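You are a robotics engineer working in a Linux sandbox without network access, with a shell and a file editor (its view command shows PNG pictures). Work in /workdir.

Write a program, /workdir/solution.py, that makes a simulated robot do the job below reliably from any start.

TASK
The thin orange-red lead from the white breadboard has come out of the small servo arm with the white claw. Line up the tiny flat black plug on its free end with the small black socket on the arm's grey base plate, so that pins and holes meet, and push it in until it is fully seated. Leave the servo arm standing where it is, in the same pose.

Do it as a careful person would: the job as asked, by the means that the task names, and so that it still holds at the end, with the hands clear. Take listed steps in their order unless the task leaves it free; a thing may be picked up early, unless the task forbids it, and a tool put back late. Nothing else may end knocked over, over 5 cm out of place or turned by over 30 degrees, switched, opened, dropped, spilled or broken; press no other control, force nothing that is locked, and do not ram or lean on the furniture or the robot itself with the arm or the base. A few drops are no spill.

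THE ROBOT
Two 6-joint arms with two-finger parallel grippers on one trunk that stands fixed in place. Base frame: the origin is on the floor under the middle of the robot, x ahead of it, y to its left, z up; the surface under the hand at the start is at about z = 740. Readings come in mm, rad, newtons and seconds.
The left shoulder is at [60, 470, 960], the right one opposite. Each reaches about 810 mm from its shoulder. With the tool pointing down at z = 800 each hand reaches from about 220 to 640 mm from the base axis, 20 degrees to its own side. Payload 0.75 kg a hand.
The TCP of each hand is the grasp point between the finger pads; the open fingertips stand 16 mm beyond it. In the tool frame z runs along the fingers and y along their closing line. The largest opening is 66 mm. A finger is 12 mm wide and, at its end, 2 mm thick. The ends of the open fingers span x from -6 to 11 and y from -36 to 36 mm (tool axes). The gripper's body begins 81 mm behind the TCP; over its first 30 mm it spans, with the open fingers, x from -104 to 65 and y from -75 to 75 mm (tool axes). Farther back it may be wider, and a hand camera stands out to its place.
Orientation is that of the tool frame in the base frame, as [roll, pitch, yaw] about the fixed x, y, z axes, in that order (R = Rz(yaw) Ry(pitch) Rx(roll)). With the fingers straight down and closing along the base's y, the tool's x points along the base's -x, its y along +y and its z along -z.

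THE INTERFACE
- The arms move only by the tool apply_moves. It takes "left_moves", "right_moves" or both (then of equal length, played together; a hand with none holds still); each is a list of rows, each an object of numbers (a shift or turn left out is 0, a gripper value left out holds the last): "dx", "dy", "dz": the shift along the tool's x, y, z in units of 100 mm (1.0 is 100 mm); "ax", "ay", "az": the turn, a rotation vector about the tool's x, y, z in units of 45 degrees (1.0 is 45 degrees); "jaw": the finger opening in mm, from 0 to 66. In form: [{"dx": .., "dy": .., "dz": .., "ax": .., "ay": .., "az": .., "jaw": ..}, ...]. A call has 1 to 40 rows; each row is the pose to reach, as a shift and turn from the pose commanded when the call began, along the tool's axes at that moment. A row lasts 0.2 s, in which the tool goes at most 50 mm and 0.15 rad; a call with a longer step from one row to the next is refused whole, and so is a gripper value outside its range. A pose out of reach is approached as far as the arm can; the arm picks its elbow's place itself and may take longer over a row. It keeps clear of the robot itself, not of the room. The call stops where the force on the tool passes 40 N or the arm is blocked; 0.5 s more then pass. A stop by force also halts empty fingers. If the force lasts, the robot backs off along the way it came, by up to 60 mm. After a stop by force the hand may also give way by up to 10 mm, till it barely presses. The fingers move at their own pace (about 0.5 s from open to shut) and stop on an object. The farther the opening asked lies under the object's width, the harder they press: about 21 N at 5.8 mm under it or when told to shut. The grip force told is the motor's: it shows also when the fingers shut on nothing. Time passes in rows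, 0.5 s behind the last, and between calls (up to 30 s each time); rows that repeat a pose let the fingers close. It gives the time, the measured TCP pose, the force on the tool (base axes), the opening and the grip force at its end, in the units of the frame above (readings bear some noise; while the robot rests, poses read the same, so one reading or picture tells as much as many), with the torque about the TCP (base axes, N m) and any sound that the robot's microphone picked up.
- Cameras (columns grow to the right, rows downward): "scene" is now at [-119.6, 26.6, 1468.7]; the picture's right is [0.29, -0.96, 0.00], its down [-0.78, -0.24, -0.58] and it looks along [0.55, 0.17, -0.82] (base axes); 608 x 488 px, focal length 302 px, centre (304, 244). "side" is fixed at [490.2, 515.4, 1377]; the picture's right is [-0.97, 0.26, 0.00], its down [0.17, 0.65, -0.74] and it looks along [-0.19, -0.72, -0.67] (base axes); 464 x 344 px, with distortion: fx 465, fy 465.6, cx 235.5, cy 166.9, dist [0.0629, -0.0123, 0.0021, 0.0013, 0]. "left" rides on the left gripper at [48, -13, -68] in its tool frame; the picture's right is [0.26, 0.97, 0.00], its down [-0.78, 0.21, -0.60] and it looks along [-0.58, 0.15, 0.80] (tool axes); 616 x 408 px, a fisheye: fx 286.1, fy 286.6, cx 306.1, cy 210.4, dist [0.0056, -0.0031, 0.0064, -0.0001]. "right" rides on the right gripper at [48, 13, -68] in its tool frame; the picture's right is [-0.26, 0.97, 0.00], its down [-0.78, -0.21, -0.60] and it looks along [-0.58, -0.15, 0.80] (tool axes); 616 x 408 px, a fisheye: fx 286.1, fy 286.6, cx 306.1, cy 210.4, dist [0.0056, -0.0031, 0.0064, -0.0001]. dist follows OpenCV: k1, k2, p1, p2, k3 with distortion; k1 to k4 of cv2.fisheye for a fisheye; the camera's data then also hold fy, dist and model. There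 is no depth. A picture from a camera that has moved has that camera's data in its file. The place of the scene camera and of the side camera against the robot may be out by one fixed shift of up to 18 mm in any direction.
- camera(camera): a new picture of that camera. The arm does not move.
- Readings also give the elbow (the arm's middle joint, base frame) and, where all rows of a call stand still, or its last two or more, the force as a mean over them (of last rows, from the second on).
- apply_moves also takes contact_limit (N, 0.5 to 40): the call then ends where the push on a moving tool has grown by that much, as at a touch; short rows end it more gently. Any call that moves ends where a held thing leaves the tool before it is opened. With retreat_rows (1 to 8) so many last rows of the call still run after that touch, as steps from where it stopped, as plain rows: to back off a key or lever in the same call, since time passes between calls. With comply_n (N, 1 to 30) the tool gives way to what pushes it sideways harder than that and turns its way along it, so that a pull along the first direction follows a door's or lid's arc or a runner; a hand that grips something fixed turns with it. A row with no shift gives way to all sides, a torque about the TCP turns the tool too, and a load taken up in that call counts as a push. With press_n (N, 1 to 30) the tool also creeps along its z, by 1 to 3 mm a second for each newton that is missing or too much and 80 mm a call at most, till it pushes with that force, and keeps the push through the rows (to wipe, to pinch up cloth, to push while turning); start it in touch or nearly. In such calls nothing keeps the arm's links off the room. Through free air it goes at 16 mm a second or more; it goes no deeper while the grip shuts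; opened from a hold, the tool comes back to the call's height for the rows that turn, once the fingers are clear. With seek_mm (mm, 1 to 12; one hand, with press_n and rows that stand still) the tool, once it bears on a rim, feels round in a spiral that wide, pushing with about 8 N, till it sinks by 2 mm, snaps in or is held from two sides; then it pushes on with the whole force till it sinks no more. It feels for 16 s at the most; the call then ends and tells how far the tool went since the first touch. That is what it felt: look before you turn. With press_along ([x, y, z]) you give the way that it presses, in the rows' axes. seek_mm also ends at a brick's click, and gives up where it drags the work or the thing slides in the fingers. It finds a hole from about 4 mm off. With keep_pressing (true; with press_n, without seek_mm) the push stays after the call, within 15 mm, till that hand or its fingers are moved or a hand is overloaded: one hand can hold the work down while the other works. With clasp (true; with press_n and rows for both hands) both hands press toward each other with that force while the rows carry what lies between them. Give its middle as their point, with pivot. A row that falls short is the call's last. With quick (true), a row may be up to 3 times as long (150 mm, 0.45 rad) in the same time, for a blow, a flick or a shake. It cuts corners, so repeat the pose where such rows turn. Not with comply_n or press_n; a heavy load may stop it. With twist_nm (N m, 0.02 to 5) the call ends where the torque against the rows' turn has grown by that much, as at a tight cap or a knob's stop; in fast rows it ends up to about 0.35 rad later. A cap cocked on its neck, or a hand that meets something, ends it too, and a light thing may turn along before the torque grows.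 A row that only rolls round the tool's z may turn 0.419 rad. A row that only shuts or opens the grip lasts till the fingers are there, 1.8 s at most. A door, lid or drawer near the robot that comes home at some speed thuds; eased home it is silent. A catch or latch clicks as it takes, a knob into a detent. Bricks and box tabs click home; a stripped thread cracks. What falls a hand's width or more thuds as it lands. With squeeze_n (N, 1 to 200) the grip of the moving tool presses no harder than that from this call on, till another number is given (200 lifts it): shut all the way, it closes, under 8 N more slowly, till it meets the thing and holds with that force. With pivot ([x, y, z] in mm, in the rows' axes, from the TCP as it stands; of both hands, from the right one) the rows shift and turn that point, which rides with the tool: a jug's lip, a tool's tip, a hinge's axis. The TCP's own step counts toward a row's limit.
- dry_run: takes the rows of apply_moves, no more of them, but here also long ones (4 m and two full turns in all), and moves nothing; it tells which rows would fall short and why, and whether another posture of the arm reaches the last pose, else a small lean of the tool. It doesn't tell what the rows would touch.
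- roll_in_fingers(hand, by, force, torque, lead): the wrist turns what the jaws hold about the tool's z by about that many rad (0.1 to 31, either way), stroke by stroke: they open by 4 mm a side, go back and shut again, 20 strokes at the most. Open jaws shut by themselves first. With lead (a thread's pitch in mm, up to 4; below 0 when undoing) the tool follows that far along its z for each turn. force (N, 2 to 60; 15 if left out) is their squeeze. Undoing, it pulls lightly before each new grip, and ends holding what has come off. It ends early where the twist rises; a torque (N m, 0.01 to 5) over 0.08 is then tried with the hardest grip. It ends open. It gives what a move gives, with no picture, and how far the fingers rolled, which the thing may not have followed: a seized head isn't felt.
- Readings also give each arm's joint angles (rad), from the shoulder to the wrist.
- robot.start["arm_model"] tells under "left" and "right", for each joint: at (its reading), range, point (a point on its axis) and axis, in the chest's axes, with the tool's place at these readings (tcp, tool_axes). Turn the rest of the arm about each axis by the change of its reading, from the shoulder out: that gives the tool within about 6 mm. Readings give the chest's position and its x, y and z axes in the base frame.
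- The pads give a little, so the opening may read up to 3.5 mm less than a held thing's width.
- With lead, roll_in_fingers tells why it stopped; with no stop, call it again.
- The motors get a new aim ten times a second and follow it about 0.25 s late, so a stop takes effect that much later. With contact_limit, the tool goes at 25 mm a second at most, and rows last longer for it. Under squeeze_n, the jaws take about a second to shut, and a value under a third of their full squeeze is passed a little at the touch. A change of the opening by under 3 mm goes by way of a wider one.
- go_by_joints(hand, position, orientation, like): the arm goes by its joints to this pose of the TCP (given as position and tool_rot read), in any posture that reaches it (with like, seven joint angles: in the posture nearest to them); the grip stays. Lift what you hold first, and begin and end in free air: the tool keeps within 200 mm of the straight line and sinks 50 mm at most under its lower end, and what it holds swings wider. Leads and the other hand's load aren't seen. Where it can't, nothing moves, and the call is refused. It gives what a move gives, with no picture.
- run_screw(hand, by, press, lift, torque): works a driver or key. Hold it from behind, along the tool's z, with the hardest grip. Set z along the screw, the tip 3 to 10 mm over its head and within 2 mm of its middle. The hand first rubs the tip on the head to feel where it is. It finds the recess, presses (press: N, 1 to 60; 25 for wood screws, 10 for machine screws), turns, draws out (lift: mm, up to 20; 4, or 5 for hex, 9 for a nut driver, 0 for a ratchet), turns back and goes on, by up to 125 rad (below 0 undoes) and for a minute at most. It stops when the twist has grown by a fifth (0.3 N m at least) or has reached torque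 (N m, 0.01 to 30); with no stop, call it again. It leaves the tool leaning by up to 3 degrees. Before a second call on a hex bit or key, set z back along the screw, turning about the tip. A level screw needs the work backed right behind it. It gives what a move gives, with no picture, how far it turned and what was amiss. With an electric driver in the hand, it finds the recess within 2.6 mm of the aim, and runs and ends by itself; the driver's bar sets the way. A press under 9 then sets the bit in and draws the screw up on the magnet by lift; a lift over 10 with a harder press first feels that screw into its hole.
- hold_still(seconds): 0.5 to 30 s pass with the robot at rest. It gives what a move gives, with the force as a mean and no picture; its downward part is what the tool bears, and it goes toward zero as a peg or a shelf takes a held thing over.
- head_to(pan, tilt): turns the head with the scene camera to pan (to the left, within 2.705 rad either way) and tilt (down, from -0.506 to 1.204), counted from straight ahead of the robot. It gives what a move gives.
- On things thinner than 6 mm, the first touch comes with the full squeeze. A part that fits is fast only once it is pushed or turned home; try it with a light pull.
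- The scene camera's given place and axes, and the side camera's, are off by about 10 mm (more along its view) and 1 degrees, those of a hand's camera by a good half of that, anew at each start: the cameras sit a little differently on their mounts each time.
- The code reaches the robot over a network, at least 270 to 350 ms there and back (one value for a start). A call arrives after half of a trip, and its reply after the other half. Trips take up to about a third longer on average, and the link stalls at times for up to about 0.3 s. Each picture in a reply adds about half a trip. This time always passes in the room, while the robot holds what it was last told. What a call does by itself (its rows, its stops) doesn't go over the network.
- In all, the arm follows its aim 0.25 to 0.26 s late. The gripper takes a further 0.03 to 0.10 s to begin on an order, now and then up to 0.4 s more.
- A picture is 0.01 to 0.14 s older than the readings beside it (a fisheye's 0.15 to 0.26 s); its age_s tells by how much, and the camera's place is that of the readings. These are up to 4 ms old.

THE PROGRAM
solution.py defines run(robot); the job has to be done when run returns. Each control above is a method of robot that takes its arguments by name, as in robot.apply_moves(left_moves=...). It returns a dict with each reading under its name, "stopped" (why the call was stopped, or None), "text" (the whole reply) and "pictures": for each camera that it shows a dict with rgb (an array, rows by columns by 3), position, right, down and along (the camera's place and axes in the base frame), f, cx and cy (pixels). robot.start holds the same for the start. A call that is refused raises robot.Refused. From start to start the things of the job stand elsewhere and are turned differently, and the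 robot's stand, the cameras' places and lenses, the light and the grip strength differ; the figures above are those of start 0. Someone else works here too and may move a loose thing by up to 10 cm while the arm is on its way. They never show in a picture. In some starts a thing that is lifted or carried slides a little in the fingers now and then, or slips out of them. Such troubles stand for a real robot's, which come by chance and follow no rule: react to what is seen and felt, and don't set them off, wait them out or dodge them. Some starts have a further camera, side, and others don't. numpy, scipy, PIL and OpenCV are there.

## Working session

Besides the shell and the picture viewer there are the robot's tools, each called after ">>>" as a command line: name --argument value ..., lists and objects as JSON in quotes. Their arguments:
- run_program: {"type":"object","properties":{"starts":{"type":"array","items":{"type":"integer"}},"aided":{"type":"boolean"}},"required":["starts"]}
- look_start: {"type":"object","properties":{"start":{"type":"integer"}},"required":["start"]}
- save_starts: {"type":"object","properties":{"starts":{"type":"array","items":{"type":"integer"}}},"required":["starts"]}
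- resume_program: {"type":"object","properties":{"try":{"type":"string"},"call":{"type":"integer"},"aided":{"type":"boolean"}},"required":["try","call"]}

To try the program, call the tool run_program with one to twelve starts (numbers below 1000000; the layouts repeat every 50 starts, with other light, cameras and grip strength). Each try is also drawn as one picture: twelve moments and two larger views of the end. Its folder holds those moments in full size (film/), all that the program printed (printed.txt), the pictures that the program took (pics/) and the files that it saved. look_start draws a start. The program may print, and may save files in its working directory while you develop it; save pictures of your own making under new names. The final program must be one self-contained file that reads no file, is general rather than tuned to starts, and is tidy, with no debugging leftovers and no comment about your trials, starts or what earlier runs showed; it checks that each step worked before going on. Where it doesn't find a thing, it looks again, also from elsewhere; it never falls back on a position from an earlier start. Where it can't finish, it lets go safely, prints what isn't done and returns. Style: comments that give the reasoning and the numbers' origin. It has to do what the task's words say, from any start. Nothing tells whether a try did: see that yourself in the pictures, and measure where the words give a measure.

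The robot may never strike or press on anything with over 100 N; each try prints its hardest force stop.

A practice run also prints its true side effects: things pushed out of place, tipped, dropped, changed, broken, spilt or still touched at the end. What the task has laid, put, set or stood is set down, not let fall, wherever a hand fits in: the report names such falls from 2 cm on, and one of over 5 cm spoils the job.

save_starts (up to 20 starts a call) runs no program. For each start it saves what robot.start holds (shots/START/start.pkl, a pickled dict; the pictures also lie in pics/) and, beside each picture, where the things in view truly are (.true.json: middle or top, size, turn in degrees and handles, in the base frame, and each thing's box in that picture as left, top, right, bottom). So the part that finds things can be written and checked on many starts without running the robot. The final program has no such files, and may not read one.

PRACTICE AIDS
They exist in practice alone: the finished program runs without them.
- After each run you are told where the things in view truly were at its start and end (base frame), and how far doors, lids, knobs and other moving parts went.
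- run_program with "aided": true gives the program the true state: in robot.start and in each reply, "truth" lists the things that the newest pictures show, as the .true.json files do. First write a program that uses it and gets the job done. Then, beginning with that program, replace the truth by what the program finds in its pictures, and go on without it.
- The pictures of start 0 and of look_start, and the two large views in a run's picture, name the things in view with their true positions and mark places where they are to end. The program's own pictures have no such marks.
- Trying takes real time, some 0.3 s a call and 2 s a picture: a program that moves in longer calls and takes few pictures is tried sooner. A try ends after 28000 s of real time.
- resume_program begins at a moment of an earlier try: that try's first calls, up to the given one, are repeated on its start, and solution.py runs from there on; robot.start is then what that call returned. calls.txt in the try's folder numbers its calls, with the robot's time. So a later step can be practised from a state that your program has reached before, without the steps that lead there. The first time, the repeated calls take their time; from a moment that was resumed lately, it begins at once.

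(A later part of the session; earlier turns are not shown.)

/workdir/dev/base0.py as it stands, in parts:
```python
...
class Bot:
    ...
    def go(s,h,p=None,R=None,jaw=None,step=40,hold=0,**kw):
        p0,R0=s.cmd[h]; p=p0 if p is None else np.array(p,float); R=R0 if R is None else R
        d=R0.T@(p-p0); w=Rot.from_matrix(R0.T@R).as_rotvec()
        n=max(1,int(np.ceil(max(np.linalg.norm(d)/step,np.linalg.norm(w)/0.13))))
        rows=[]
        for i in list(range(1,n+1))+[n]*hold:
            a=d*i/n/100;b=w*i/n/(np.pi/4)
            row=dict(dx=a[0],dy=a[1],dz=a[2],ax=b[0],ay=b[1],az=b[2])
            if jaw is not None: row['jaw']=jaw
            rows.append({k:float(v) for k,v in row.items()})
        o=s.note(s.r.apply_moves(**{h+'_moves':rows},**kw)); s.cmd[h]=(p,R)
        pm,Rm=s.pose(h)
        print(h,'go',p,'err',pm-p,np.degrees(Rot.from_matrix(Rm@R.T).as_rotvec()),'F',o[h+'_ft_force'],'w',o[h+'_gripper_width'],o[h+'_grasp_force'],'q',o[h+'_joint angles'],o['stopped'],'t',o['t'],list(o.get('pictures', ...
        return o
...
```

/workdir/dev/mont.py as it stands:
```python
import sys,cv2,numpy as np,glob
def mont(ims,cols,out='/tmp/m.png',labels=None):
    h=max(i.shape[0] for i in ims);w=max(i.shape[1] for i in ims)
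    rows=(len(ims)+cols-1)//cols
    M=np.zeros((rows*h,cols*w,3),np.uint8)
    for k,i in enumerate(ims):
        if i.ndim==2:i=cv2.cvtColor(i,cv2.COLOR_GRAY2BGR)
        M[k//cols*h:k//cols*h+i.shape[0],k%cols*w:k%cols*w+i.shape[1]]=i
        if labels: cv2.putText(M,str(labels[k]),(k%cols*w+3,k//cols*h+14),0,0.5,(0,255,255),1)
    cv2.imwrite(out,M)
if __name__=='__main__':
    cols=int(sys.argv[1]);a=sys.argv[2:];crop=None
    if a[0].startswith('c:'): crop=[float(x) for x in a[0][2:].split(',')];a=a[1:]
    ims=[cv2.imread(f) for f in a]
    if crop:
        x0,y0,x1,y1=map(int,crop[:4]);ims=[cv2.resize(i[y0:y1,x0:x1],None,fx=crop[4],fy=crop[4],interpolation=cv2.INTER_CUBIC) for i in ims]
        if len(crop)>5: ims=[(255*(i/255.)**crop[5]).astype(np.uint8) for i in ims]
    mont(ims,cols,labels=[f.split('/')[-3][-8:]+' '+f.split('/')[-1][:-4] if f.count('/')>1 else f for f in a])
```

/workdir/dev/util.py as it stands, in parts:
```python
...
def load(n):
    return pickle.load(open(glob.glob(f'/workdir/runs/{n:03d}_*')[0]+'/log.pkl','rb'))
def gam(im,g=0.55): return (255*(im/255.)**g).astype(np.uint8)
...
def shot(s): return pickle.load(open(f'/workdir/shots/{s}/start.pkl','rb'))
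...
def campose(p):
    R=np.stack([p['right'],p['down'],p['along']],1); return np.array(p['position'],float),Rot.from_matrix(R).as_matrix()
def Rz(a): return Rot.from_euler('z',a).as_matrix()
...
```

View /tmp/m.png

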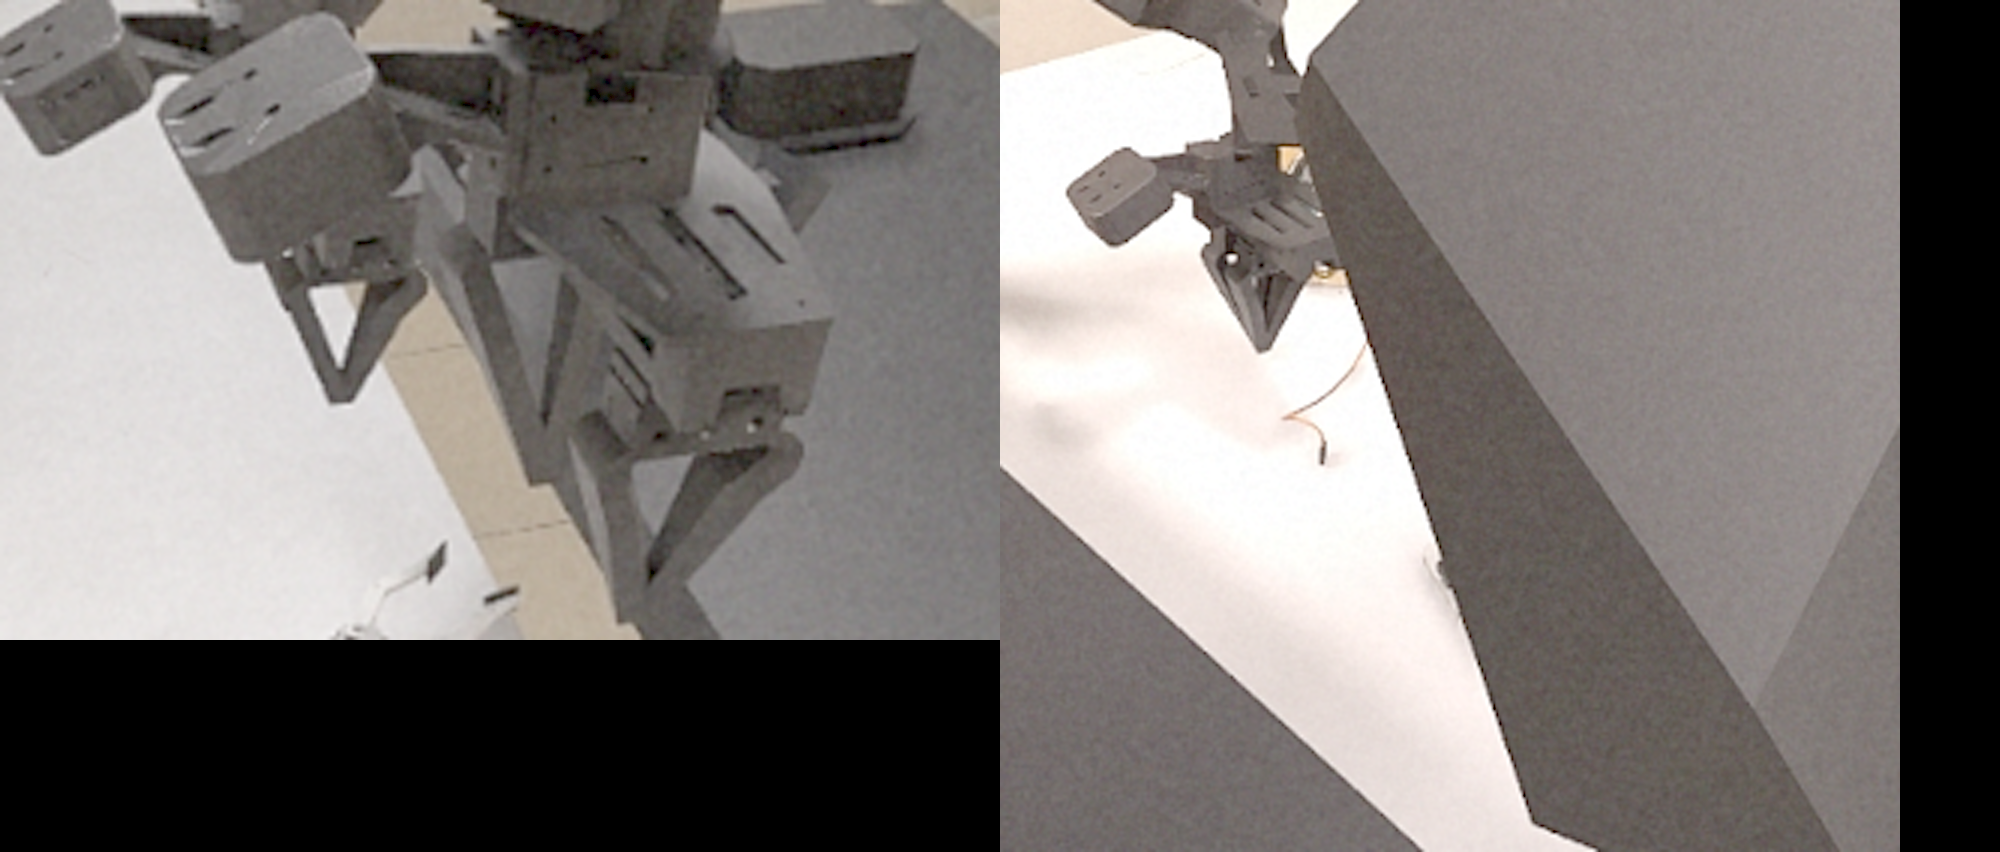

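```bash
mkdir -p /workdir/dev/src && cd /workdir/dev && cat > src/10_geom.py <<'E'
import itertools

import cv2
import numpy as np
from scipy.ndimage import gaussian_filter1d, map_coordinates
from scipy.spatial.transform import Rotation

TABLE = 740.0
HANDS = ("left", "right")


class Failed(Exception):
    """A step did not work; the message says what was seen or felt."""


# ---------------------------------------------------------------- poses
# Poses are 4 x 4 matrices in mm. A "twist" is a shift and a rotation vector.

def pose(at=(0, 0, 0), axes=None):
    out = np.eye(4)
    out[:3, 3] = at
    if axes is not None:
        out[:3, :3] = axes
    return out


def turn(x=0.0, y=0.0, z=0.0):
    return cv2.Rodrigues(np.array([x, y, z], float))[0]


def from_twist(twist):
    return pose(twist[:3], turn(*twist[3:6]))


def to_twist(frame):
    return np.r_[frame[:3, 3], Rotation.from_matrix(frame[:3, :3]).as_rotvec()]


def inv(frame):
    return pose(-frame[:3, :3].T @ frame[:3, 3], frame[:3, :3].T)


def apply(frame, points):
    return np.asarray(points, float) @ frame[:3, :3].T + frame[:3, 3]


def shifted(frame, by):
    return pose(frame[:3, 3] + by, frame[:3, :3])


def unit(v):
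    return v / (np.linalg.norm(v, axis=-1, keepdims=True) + 1e-12)


def wrap(angle):
    return (angle + np.pi) % (2 * np.pi) - np.pi


def pointing_down(heading, lean=0.0):
    """Tool axes: fingers down, tipped by lean toward heading, where the hand's camera looks."""
    return turn(z=heading) @ turn(y=np.pi - lean)
E
cat > src/20_view.py <<'E'


# ---------------------------------------------------------------- pictures

class View:
    """One picture with its lens; frame is the camera's pose in the base frame."""

    def __init__(self, picture):
        self.rgb = np.asarray(picture["rgb"], np.float32)
        self.grey = self.rgb.mean(axis=2)
        self.focal = np.array([picture["f"], picture.get("fy", picture["f"])])
        self.centre = np.array([picture["cx"], picture["cy"]])
        self.fisheye = picture.get("model") == "fisheye"
        self.dist = np.asarray(picture.get("dist", np.zeros(4)), float)
        axes = np.stack([picture[k] for k in ("right", "down", "along")], axis=1)
        self.frame = pose(picture["position"], Rotation.from_matrix(axes).as_matrix())
        rows, cols = np.indices(self.grey.shape)
        self.free = np.ones(self.grey.shape, np.uint8)
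        if self.fisheye:
            # The image circle ends 314 px from the centre.
            self.free[np.hypot(cols - self.centre[0], rows - self.centre[1]) > 305] = 0

    def _stretch(self, angle):
        return np.polyval(np.r_[self.dist[3::-1], 1.0], angle * angle)

    def pixels(self, points):
        """Pixels of points given in the camera's axes."""
        xy = points[..., :2]
        if self.fisheye:
            r = np.linalg.norm(xy, axis=-1) + 1e-9
            angle = np.arctan2(r, points[..., 2])
            scale = angle * self._stretch(np.minimum(angle, 1.3)) / r
        else:
            scale = 1 / np.maximum(points[..., 2], 1.0)
        return xy * scale[..., None] * self.focal + self.centre

    def rays(self, pixels):
        """Unit rays, in the camera's axes."""
        xy = (np.asarray(pixels, float) - self.centre) / self.focal
        if not self.fisheye:
            return unit(np.concatenate([xy, np.ones_like(xy[..., :1])], axis=-1))
        bent = angle = np.linalg.norm(xy, axis=-1, keepdims=True) + 1e-9
        for _ in range(4):
            angle = bent / self._stretch(np.minimum(angle, 1.3))
        return np.concatenate([xy / bent * np.sin(angle), np.cos(angle)], axis=-1)

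    def project(self, points):
        return self.pixels(apply(inv(self.frame), points))

    def on_level(self, pixels, z):
        rays = self.rays(pixels) @ self.frame[:3, :3].T
        reach = (z - self.frame[2, 3]) / np.minimum(rays[..., 2:], -1e-3)
        return self.frame[:3, 3] + reach * rays

    def sees(self, pixels):
        return sample(self.free, pixels, order=0, mode="constant") > 0

    def edges(self, pixels, normals, reach):
        """Offset along each normal to the best dark-to-bright step, and its slope."""
        steps = np.arange(-reach - 2, reach + 2.01, 0.5)
        line = pixels[:, None] + steps[None, :, None] * normals[:, None]
        side = (normals[:, ::-1] * [1, -1])[:, None]
        profile = sum(sample(self.grey, line + k * side) for k in (-0.7, 0, 0.7)) / 3
        slope = 2 * gaussian_filter1d(profile, 1.6, axis=1, order=1, mode="nearest")
        near = np.exp(-0.5 * (steps / (1.2 * reach)) ** 2)
        best = np.argmax((slope * near)[:, 4:-4], axis=1) + 4
        left, top, right = (slope[np.arange(len(pixels)), best + k] for k in (-1, 0, 1))
        vertex = 0.5 * (left - right) / np.minimum(left - 2 * top + right, -1e-6)
        return steps[best] + 0.5 * np.clip(vertex, -1.5, 1.5), top


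def sample(image, pixels, order=1, mode="nearest"):
    return map_coordinates(image, [pixels[..., 1], pixels[..., 0]], order=order, mode=mode)


def hits(origin, rays, boxes, grow=0.0):
    """Distance along each ray to each box [low corner, high corner]; inf for a miss."""
    rays = np.where(np.abs(rays) < 1e-9, 1e-9, rays)[:, None]
    a, b = (boxes[:, 0] - grow - origin) / rays, (boxes[:, 1] + grow - origin) / rays
    enter, leave = np.minimum(a, b).max(axis=2), np.maximum(a, b).min(axis=2)
    return np.where((enter < leave) & (leave > 0), enter, np.inf)


def box_outline(box, eye, spacing):
    """Points on the outline of a box seen from eye, and directions that run round it."""
    points, tangents = [], []
    facing = np.array([eye < box[0], eye > box[1]])
    for a in range(3):
        b, c = (a + 1) % 3, (a + 2) % 3
        count = max(int((box[1, a] - box[0, a]) / spacing), 1)
        for i, j in itertools.product((0, 1), repeat=2):
            if facing[i, b] == facing[j, c]:
                continue
            edge = np.empty((count, 3))
            edge[:, a] = np.linspace(box[0, a], box[1, a], count + 2)[1:-1]
            edge[:, b], edge[:, c] = box[i, b], box[j, c]
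            along = np.eye(3)[a]
            along *= np.sign(np.cross(edge[0] - eye, along) @ (edge[0] - box.mean(axis=0)))
            points.append(edge)
            tangents.append(np.tile(along, (count, 1)))
    return np.vstack(points), np.vstack(tangents)


def outline_pixels(view, in_camera, points, tangents):
    """Pixels of outline points and their outward normals."""
    pixels = view.pixels(apply(in_camera, points))
    along = unit(view.pixels(apply(in_camera, points + 0.1 * tangents)) - pixels)
    return pixels, along[:, ::-1] * [-1, 1]


def fit_outlines(sights, spread, reaches, start=None):
    """Finds the parameters that lay dark outlines on the edges in the pictures.

    A sight is (view, place, outline): place(parameters) gives the thing's pose in the
    camera and outline(that pose) its outline. spread is each parameter's prior deviation
    from zero, and reaches are the search widths in px, round by round. Returns the
    parameters, their covariance and the share of the outline that lies on an edge.
    """
    spread = np.asarray(spread, float)
    x = np.zeros(len(spread)) if start is None else np.array(start, float)
    for reach in reaches:
        normal, pull, on_edge = np.diag(spread ** -2.0), -x / spread ** 2, [np.zeros(1)]
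        noise = max(0.4, reach / 5)
        for view, place, outline in sights:
            points, tangents = outline(place(x))
            if not len(points):
                continue
            pixels, normals = outline_pixels(view, place(x), points, tangents)
            offset, slope = view.edges(pixels, normals, reach)
            moved = np.stack([apply(place(x + step), points) for step in 1e-4 * np.eye(len(x))])
            jacobian = ((view.pixels(moved) - pixels) * normals).sum(axis=2).T / 1e-4
            # Grain gives slopes of up to 4 grey levels a pixel; outliers fade out.
            weight = np.clip((slope - 4) / 10, 0, 1) / (1 + (offset / (2 * noise)) ** 2) ** 2
            normal += jacobian.T @ (jacobian * weight[:, None]) / noise ** 2
            pull += jacobian.T @ (weight * offset) / noise ** 2
            on_edge.append((slope > 6) & (np.abs(offset) < 1.0))
        x = x + np.linalg.solve(normal, pull)
    return x, np.linalg.inv(normal), np.concatenate(on_edge).mean()


# ---------------------------------------------------------------- the fingers
# Triangulated from hand pictures at several openings, in tool axes, for the finger on
# the +y side with the jaws shut. Its inner face leans back by 6 degrees.

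FINGER_EDGES = [([7.2, -0.1, 16.0], [1.6, -0.1, 16.0], 8),
                ([-1.46, 0.24, 12.73], [-24.34, 6.61, -50.0], 16),
                ([16.75, 17.73, -20.0], [9.88, 3.14, 14.0], 12)]
FINGER_BLADE = np.array([[9.5, 0, 16], [-0.3, 0, 16], [9.5, 2.3, 16], [-0.3, 2.3, 16],
                         [-31, 8.5, -68], [-31, 30, -68], [21, 5.8, -42], [21, 27, -42]])
FINGER_ROOT = np.array([[x, y, z] for y in (6.0, 34.0) for x, z in
                        ((20, -40), (27, -44), (31, -50), (32, -58), (25, -75), (-31, -75))])


def nominal_mount(hand):
    """The hand camera in the tool frame, as the robot's description gives it."""
    side = 1 if hand == "right" else -1
    along, right = np.array([-0.577, -0.153 * side, 0.802]), np.array([-0.256 * side, 0.967, 0])
    axes = np.stack([right, np.cross(along, right), along], axis=1)
    return pose([47.6, 12.6 * side, -67.7], Rotation.from_matrix(axes).as_matrix())


def finger_outline(opening):
    points, tangents = [], []
    for side, (a, b, count) in itertools.product((-1, 1), FINGER_EDGES):
        points.append((np.linspace(a, b, count) + [0, opening / 2, 0]) * [1, side, 1])
        tangents.append(np.tile(unit(np.subtract(b, a)) * [side, 1, side], (count, 1)))
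    return np.vstack(points), np.vstack(tangents)


def finger_mask(view, mount, opening):
    mask = np.zeros(view.grey.shape, np.uint8)
    for side, part in itertools.product((-1, 1), (FINGER_BLADE, FINGER_ROOT)):
        corners = apply(inv(mount), (part + [0, opening / 2, 0]) * [1, side, 1])
        for trio in itertools.combinations(corners, 3):
            rim = np.vstack([np.linspace(trio[k - 1], trio[k], 8) for k in range(3)])
            cv2.fillPoly(mask, [np.round(8 * view.pixels(rim)).astype(np.int32)], 1, shift=3)
    return mask


def fit_mount(hand, shots):
    """The camera's true place in the tool frame from (view, opening) pairs, and the fit's share."""
    nominal = nominal_mount(hand)
    shifts = np.array(list(itertools.product(range(-10, 11, 2), range(-10, 11, 2),
                                             range(-24, 25, 4))), float)
    score = np.zeros(len(shifts))
    sights = []
    for view, opening in shots:
        outline = finger_outline(opening)
        _, normals = outline_pixels(view, inv(nominal), *outline)
        pixels = view.pixels(apply(inv(nominal), outline[0]) - shifts[:, None])
        bright = (view.grey > 0.45 * np.percentile(view.grey, 85)).astype(np.float32)
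        bright = cv2.GaussianBlur(bright, (0, 0), 3)
        score += (sample(bright, pixels + 5 * normals) - sample(bright, pixels - 5 * normals)).mean(axis=1)
        sights.append((view, lambda x: inv(nominal @ from_twist(x)), lambda _, o=outline: o))
    x, _, share = fit_outlines(sights, [4, 4, 8, 0.007, 0.007, 0.007], (12, 8, 5, 3, 2, 2),
                               np.r_[shifts[np.argmax(score)], 0, 0, 0])
    return nominal @ from_twist(x), share
E
cat > lib.py <<'E'
import glob as _g
from util import *
for _f in sorted(_g.glob('/workdir/dev/src/*.py')): exec(compile(open(_f).read(),_f,'exec'))
def toolpose(st,h): return pose(st[h+'_position'],Rotation.from_euler('xyz',st[h+'_tool_rot']).as_matrix())
def show(v,pts=None,k=1,crop=None,g=0.6,cols=None,mask=None):
    im=gam(np.ascontiguousarray(v.rgb[:,:,::-1]),g)
    if mask is not None:
        im=im.copy(); cv2.drawContours(im,cv2.findContours(mask.astype(np.uint8),cv2.RETR_LIST,cv2.CHAIN_APPROX_NONE)[0],-1,(255,100,0),1)
    x0,y0,x1,y1=[int(a) for a in crop] if crop is not None else (0,0,im.shape[1],im.shape[0])
    im=cv2.warpAffine(im,np.array([[k,0,(.5-x0)*k-.5],[0,k,(.5-y0)*k-.5]]),(int((x1-x0)*k),int((y1-y0)*k)),flags=cv2.INTER_CUBIC)
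    if pts is not None:
        for i,p in enumerate(pts):
            if np.all(np.abs(p)<3000): cv2.circle(im,(int(round((p[0]-x0+.5)*k-.5)),int(round((p[1]-y0+.5)*k-.5))),1 if k>1.5 else 0,(0,255,0) if cols is None else cols[i],-1)
    return im
def tw(T):
    t=to_twist(T); return np.r_[t[:3],np.degrees(t[3:])]
E
cat > rigfit.py <<'E'
from lib import *
B=np.array([[[-59.5,12.7,6],[-48,31,12]],[[-39,-53.6,6],[39,-34,14.5]],[[-30.3,-10,6],[10,10,43]],[[-38.5,-9,33],[18,9,35.5]],
[[-16.5,-22,51],[16.5,17,53]],[[-10.7,-21,56],[10,15.5,96]],[[-14,-23,53],[14,-21,104.5]],[[-11,23.5,75],[36,25.5,97]],[[-11,-27,75],[36,-25,97]],[[34,-40,74],[36,25,98]],[[36,-30,76],[73,10,96]],
[[-38,-8,6],[18,8,33]],[[-8,-21,96],[8,9,104]],[[-7,-38,79],[7,-27,93]],[[36,-38,78],[66,18,94]],[[73,-22,62],[122,22,92]]],float)
NF=11
def outl(view,B,ids=None):
    def f(T):
        eye=inv(T)[:3,3];P=[];Tn=[];I=[]
        for i,b in enumerate(B[:NF]):
            p,t=box_outline(b,eye,1.5 if i==0 else 3);P.append(p);Tn.append(t);I+=[i]*len(p)
        P=np.vstack(P);Tn=np.vstack(Tn);I=np.array(I);px,n=outline_pixels(view,T,P,Tn);ok=view.sees(px)
        for d in (1,3.5):
            ok&=view.sees(px+d*n)&np.isinf(hits(eye,view.rays(px+d*n)@T[:3,:3],B)).all(1)
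        if ids is not None: ids[:]=list(I[ok])
        return P[ok],Tn[ok]
    return f
def views(runs,h_only=None):
    d=shot(1);M={}
    for h in HANDS:
        sh=[(View(e['pic']),e['state'][h+'_gripper_width']) for e in load(4) if e['tag']=='finger' and e['cam']==h][:3]
        M[h],share=fit_mount(h,sh);print(h,tw(inv(nominal_mount(h))@M[h]),share)
    V=[]
    for r in runs:
        for k,e in enumerate(load(r)):
            h=e['cam']
            if h not in HANDS or e['tag']=='finger' or (r==2 and k>6) or (r==3 and k>6): continue
            v=View(e['pic']);v.tool=toolpose(e['state'],h);v.frame=v.tool@M[h];v.e=e;v.run=r;v.mount=M[h]
            v.free[cv2.dilate(finger_mask(v,M[h],e['state'][h+'_gripper_width']),np.ones((3,3)))>0]=0;V.append(v)
    return V
if __name__=='__main__':
    V=views((2,3,4));V=[v for v in V if v.e['tag']!='dyn']+[v for v in V if v.e['tag']=='dyn'][:2]
    rig=pose([406,-114,740],turn(z=np.radians(-22)));ims=[]
    for v in V:
        T0=inv(v.frame)@rig;best=None
        for st in ([0,0],[8,0],[-8,0],[0,8],[0,-8]):
            x,C,sh=fit_outlines([(v,lambda x:T0@from_twist(x),outl(v,B))],[10,10,10,.06,.06,.06],(20,15,10,7,5,3,2,2),start=st+[-5,0,0,0])
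            if best is None or sh>best[0]:best=(sh,x)
        v.T=T0@from_twist(best[1]);v.sh=best[0]
        ims.append(show(v,outline_pixels(v,v.T,*outl(v,B)(v.T))[0],mask=v.free))
    print([round(v.sh,2) for v in V])
    pickle.dump([(v.T,v.sh) for v in V],open('/tmp/T.pkl','wb'))
    mont([ims[i] for i in (1,4,8,15,19,23)],3)
E
time python3 rigfit.py
```

```text
left [-2.88  0.11 -8.16 -0.39  0.62 -0.37] 0.9953917050691244
right [2.75 2.9  6.84 0.72 0.17 0.71] 0.9907834101382489
[np.float64(0.94), np.float64(0.85), np.float64(0.75), np.float64(0.73), np.float64(0.68), np.float64(0.71), np.float64(0.81), np.float64(0.82), np.float64(0.8), np.float64(0.83), np.float64(0.76), np.float64(0.3), np.float64(0.22), np.float64(0.77), np.float64(0.67), np.float64(0.77), np.float64(0.69), np.float64(0.87), np.float64(0.74), np.float64(0.71), np.float64(0.68), np.float64(0.86), np.float64(0.62), np.float64(0.81), np.float64(0.65), np.float64(0.71), np.float64(0.65), np.float64(0.68), np.float64(0.79), np.float64(0.73)]
real	0m10.636s
user	0m10.232s
sys	0m0.592s
```

View /tmp/m.png

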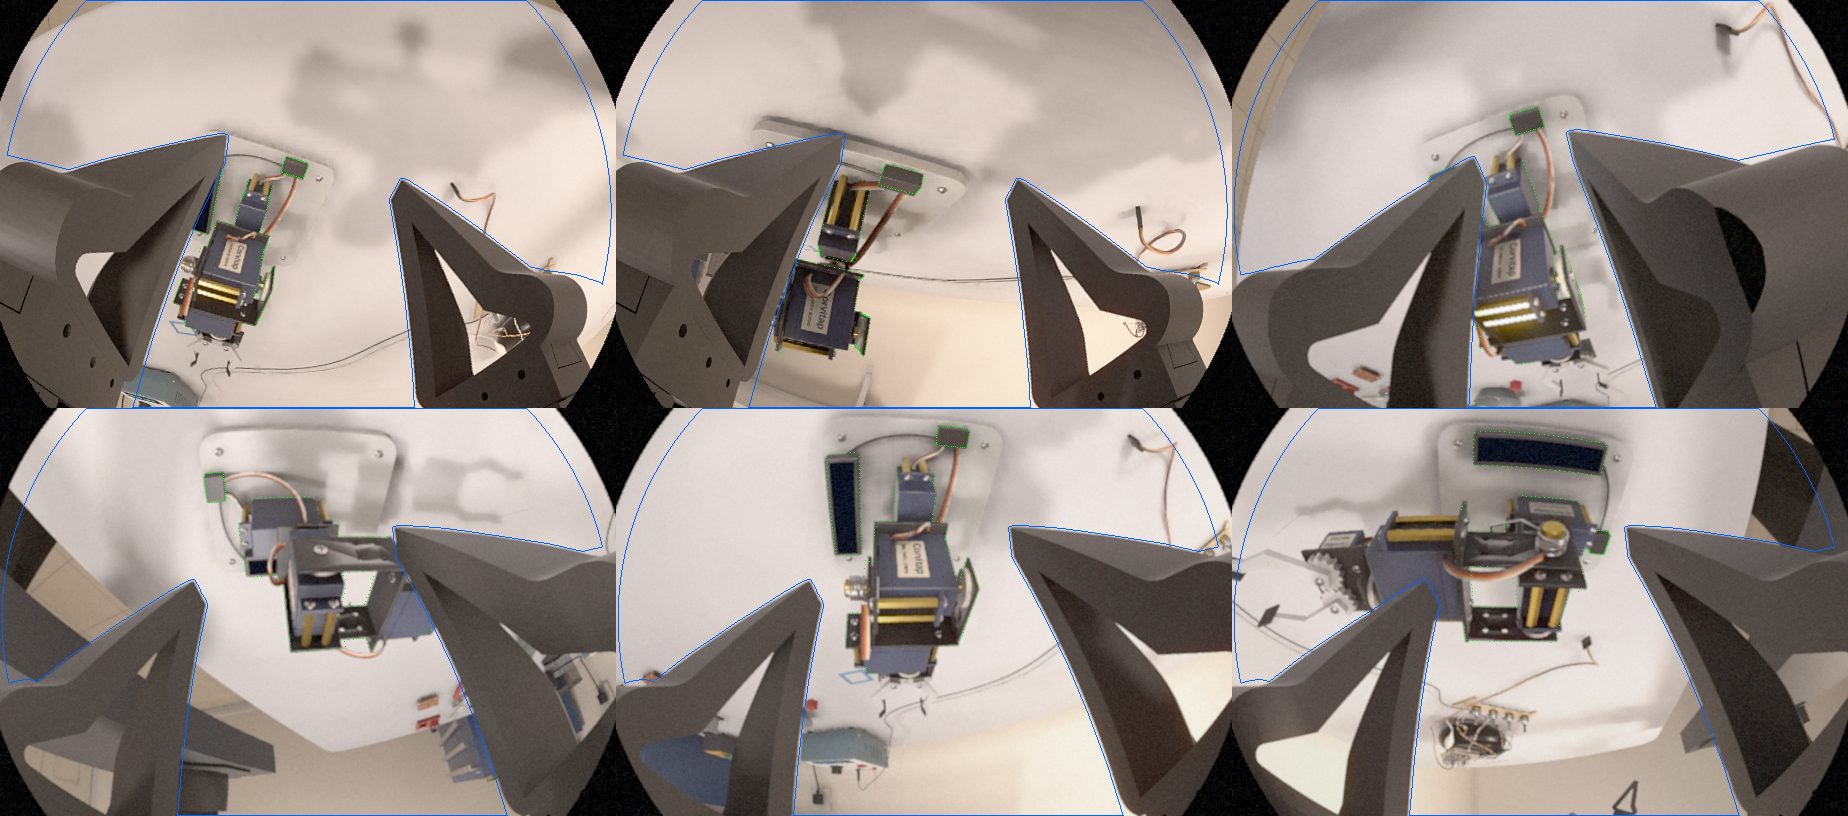

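```bash
cd /workdir/dev && cat > rigfit2.py <<'E'
from rigfit import *
V=views((2,3,4));V=[v for v in V if v.e['tag']!='dyn']+[v for v in V if v.e['tag']=='dyn'][:2]
for v,(T,sh) in zip(V,pickle.load(open('/tmp/T.pkl','rb'))): v.T=T;v.sh=sh
V=[v for v in V if v.sh>.6]
S=np.array([[-50,45,6.5],[50,45,6.5],[-50,-45,6.5],[50,-45,6.5]]);sz=0;sy=0
def screw(v,p,rad):
    g=cv2.GaussianBlur(v.grey,(0,0),.7);m=np.hypot(cv2.Sobel(g,cv2.CV_32F,1,0),cv2.Sobel(g,cv2.CV_32F,0,1))/8
    m=np.clip(m-3,0,6);yy,xx=np.indices(m.shape)
    for _ in range(4):
        w=m*(np.hypot(xx-p[0],yy-p[1])<rad+3)
        if w.sum()<10:return None
        p=np.array([(w*xx).sum(),(w*yy).sum()])/w.sum()
    return p
for v in V:
    v.s=[];eye=inv(v.T)[:3,3]
    for i,s in enumerate(S):
        p=v.pixels(apply(v.T,s));d=np.linalg.norm(s-eye)
        if v.sees(p+np.array([[9,0],[-9,0],[0,9],[0,-9]])).all() and np.isinf(hits(eye,unit(s-eye)[None],B,4)).all():
            q=screw(v,p,286*2.7/d)
            if q is not None:v.s.append((i,q))
B0=B.copy();N=len(V)*6;M=NF*6+2
for it in range(8):
    H=np.zeros((N+M,N+M));b=np.zeros(N+M);res=[];ri=[];sr=[]
    for k,v in enumerate(V):
        ids=[];P,Tn=outl(v,B,ids)(v.T);px,n=outline_pixels(v,v.T,P,Tn);off,sl=v.edges(px,n,3 if it<4 else 2)
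        J=np.zeros((len(P)+2*len(v.s),N+M));Sx=S+[0,0,sz]+np.sign(S)*[0,sy,0]
        Ps=np.array([Sx[i] for i,q in v.s for _ in(0,1)]).reshape(-1,3);ns=np.tile(np.eye(2),(len(v.s),1))
        qs=np.array([q for i,q in v.s for _ in (0,1)]).reshape(-1,2);offs=((qs-v.pixels(apply(v.T,Ps)))*ns).sum(1);sr+=list(offs)
        PA=np.vstack([P,Ps]);nA=np.vstack([n,ns]);p0=v.pixels(apply(v.T,PA))
        for j in range(6): J[:,6*k+j]=((v.pixels(apply(v.T@from_twist(np.eye(6)[j]*1e-4),PA))-p0)*nA).sum(1)/1e-4
        for r,(p,i) in enumerate(zip(P,ids)):
            for s_ in(0,1):
                for a in range(3):
                    if abs(p[a]-B[i,s_,a])<1e-9: J[r,N+6*i+3*s_+a]=J[r,6*k+a]
        J[len(P):,-1]=J[len(P):,6*k+2];J[len(P):,-2]=J[len(P):,6*k+1]*np.sign(Ps[:,1])
        sg=.8 if it<3 else .35
        W=np.r_[np.clip((sl-4)/10,0,1)/(1+(off/2/sg)**2)**2/.3**2,1/(1+(offs/1.5)**2)/.4**2];o=np.r_[off,offs]
        H+=J.T@(J*W[:,None]);b+=J.T@(W*o);res+=list(off);ri+=ids
    pw=np.ones((NF,2,3))*1.;pw[:3,0,2]=1e4
    H[np.arange(N,N+M-2),np.arange(N,N+M-2)]+=pw.ravel();b[N:-2]+=(pw*(B0-B)[:NF]).ravel();H+=np.eye(N+M)*1e-3
    d=np.linalg.solve(H,b);B[:NF]+=d[N:-2].reshape(NF,2,3);sz+=d[-1];sy+=d[-2]
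    for k,v in enumerate(V):v.T=v.T@from_twist(d[6*k:6*k+6])
    res=np.array(res);ri=np.array(ri);print(np.median(abs(res)),np.median(np.abs(sr)),sz,sy)
for i in range(NF):print(B[i].ravel(),(ri==i).sum(),np.mean(abs(res[ri==i])<.6).round(2))
rig=pose([406,-114,740],turn(z=np.radians(-22)))
for v in V: 
    t=rig@inv(v.T)@inv(v.mount); print(v.run,t[:3,3]-v.tool[:3,3],np.degrees(Lg(t[:3,:3]@v.tool[:3,:3].T)),np.array(v.e['state'][v.e['cam']+'_joint angles']))
ims=[]
for i in (4,5,10,13):
    v=V[i];pl=np.vstack([np.linspace(a,b_,25)+[0,0,z] for z in(0,6) for a,b_ in (([-60,-55,0],[-60,55,0]),([-60,55,0],[60,55,0]),([60,55,0],[60,-55,0]))])
    c=v.pixels(apply(v.T,[-40,22,10]))
    ims.append(show(v,np.vstack([outline_pixels(v,v.T,*outl(v,B)(v.T))[0],v.pixels(apply(v.T,pl)),v.pixels(apply(v.T,S))]),4,(c[0]-100,c[1]-60,c[0]+100,c[1]+60)))
mont(ims,2)
E
python3 rigfit2.py
```

```text
left [-2.88  0.11 -8.16 -0.39  0.62 -0.37] 0.9953917050691244
right [2.75 2.9  6.84 0.72 0.17 0.71] 0.9907834101382489
0.4097360037267208 0.782717017839321 -0.28531581762910607 -0.2982508429580211
0.25131647288799286 0.3399125545198416 -0.2720993199015641 -0.3266800174932166
0.2195817530155182 0.3010928992243471 -0.2719922572887276 -0.3232719439799703
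0.21493925154209137 0.2793385427813675 -0.22416512512395156 -0.3151765352162669
0.19093232601881027 0.258657923452148 -0.20510041103137366 -0.30536657389539107
0.18122422695159912 0.24763943798421195 -0.20001929529327825 -0.2995330444339558
0.18009012937545776 0.25364258223170566 -0.2002480519907687 -0.2959027193990052
0.17737363278865814 0.2504355708469568 -0.20033974549472483 -0.29419106496839276
[-60.28  12.67   5.99 -48.2   30.9   12.83] 1259 0.92
[-39.35 -54.92   6.01  39.08 -33.84  13.68] 917 0.85
[-30.95 -10.18   6.01  10.48   9.99  43.59] 666 0.72
[-38.52  -9.35  33.38  17.38   9.41  35.97] 162 0.69
[-16.6  -23.28  51.6   16.3   17.26  53.31] 419 0.79
[-10.12 -21.    58.62  10.07  16.25  95.57] 321 0.7
[-13.3  -23.28  51.81  13.   -21.59 103.9 ] 240 0.87
[-11.1   24.14  74.53  37.56  25.85  96.51] 854 0.79
[-11.3  -25.84  74.56  36.   -24.19  96.38] 140 0.91
[ 35.37 -40.34  73.53  37.32  25.77  97.53] 452 0.88
[ 35.25 -31.06  73.82  74.93  10.07  95.44] 211 0.87
2 [-5.21  0.09  3.95] [-1.    0.64 -0.11] [1.09 1.01 0.   0.26 0.   1.87 0.79]
2 [-6.04  0.41  0.17] [-1.2   0.38  0.68] [1.12 1.02 0.   0.53 0.   1.59 0.81]
2 [-5.08  0.94 -0.41] [-1.37  0.48  0.9 ] [ 1.15  0.97  0.    0.85 -0.15  1.23  0.89]
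2 [-5.67  3.16 -1.52] [-1.62  0.54  0.66] [ 1.2   0.91  0.    1.1  -0.38  0.95  1.09]
2 [-5.92  4.86 -3.95] [-1.29  0.83  0.2 ] [ 1.24  0.9   0.    1.22 -0.68  0.8   1.36]
2 [-4.81  5.27 -0.28] [-1.36  1.36  0.49] [ 1.16  0.79  0.    1.43 -0.5   0.43  0.75]
2 [-7.32  1.83 -0.26] [-1.21  1.15  1.15] [ 1.22  0.82  0.    1.16 -0.4   0.95  1.1 ]
3 [-3.49  8.18  6.36] [-0.25 -2.05 -2.43] [ 0.94  0.52  0.    1.31 -0.    1.31  1.32]
3 [-3.29  6.96  3.99] [-0.08 -1.64 -2.33] [ 0.93  0.61  0.    1.38 -0.    1.14  1.31]
3 [-2.84  6.67  2.25] [ 0.93 -0.55 -2.01] [ 0.93  0.7   0.    1.41 -0.    1.02  1.31]
3 [-3.74  7.02  1.11] [ 0.44 -1.46 -1.78] [ 0.92  0.73  0.    1.41 -0.    0.99  1.3 ]
3 [-2.84  9.43  2.22] [ 0.67 -2.28 -1.89] [ 1.03  0.86  0.    1.18 -0.25  1.3   2.29]
4 [-0.95  2.13  4.41] [-0.56 -1.09 -2.09] [0.72 0.48 0.   1.52 0.17 1.02 2.25]
4 [-0.48  6.87  4.41] [-0.22 -2.77 -2.06] [ 0.91  0.93  0.    0.76 -0.17  1.71  2.5 ]
4 [-0.66  2.41  2.9 ] [-0.89 -1.36 -2.15] [0.7  0.6  0.   1.34 0.21 1.25 1.43]
4 [-2.84  8.25  5.98] [ 0.76 -2.33 -1.76] [ 0.99  0.65  0.    1.27 -0.3   1.31  1.89]
4 [-1.08  3.18  3.33] [-1.02 -1.92 -2.28] [0.73 0.71 0.   1.1  0.13 1.48 0.71]
4 [-5.38  7.18  5.93] [ 0.92 -1.68 -1.51] [ 0.96  0.41  0.    1.69 -0.31  0.9   1.14]
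4 [-1.46  3.93  4.27] [-0.61 -2.26 -2.24] [ 0.8   0.78  0.    0.99 -0.    1.58  0.  ]
4 [-5.71  3.47  5.79] [ 0.14 -0.96 -1.91] [ 0.8   0.32  0.    1.84  0.    0.69 -0.  ]
4 [-1.38  4.11  4.94] [-0.06 -2.16 -2.06] [ 0.86  0.72  0.    1.1  -0.13  1.48 -0.71]
4 [-2.95 -0.83  3.24] [-0.67 -0.46 -1.94] [ 0.63  0.41  0.    1.69  0.32  0.9  -1.15]
4 [-1.97  4.25  6.06] [ 0.44 -1.75 -1.89] [ 0.9   0.59  0.    1.34 -0.21  1.24 -1.43]
4 [-0.25 -0.84  2.11] [-1.43 -1.06 -2.31] [ 0.61  0.65  0.    1.28  0.3   1.3  -1.89]
4 [-2.16  3.87  6.04] [ 0.38 -1.38 -1.86] [ 0.87  0.47  0.    1.53 -0.17  1.01 -2.25]
4 [1.26 1.94 1.78] [-1.76 -1.48 -2.45] [ 0.69  0.93  0.    0.76  0.17  1.71 -2.51]
4 [-4.05  7.28  1.39] [ 0.19 -1.77 -1.83] [0.93 0.71 0.   1.42 0.   1.03 1.32]
4 [-4.06  7.44  1.16] [ 0.22 -1.74 -1.85] [0.94 0.72 0.   1.42 0.   1.03 1.31]
```

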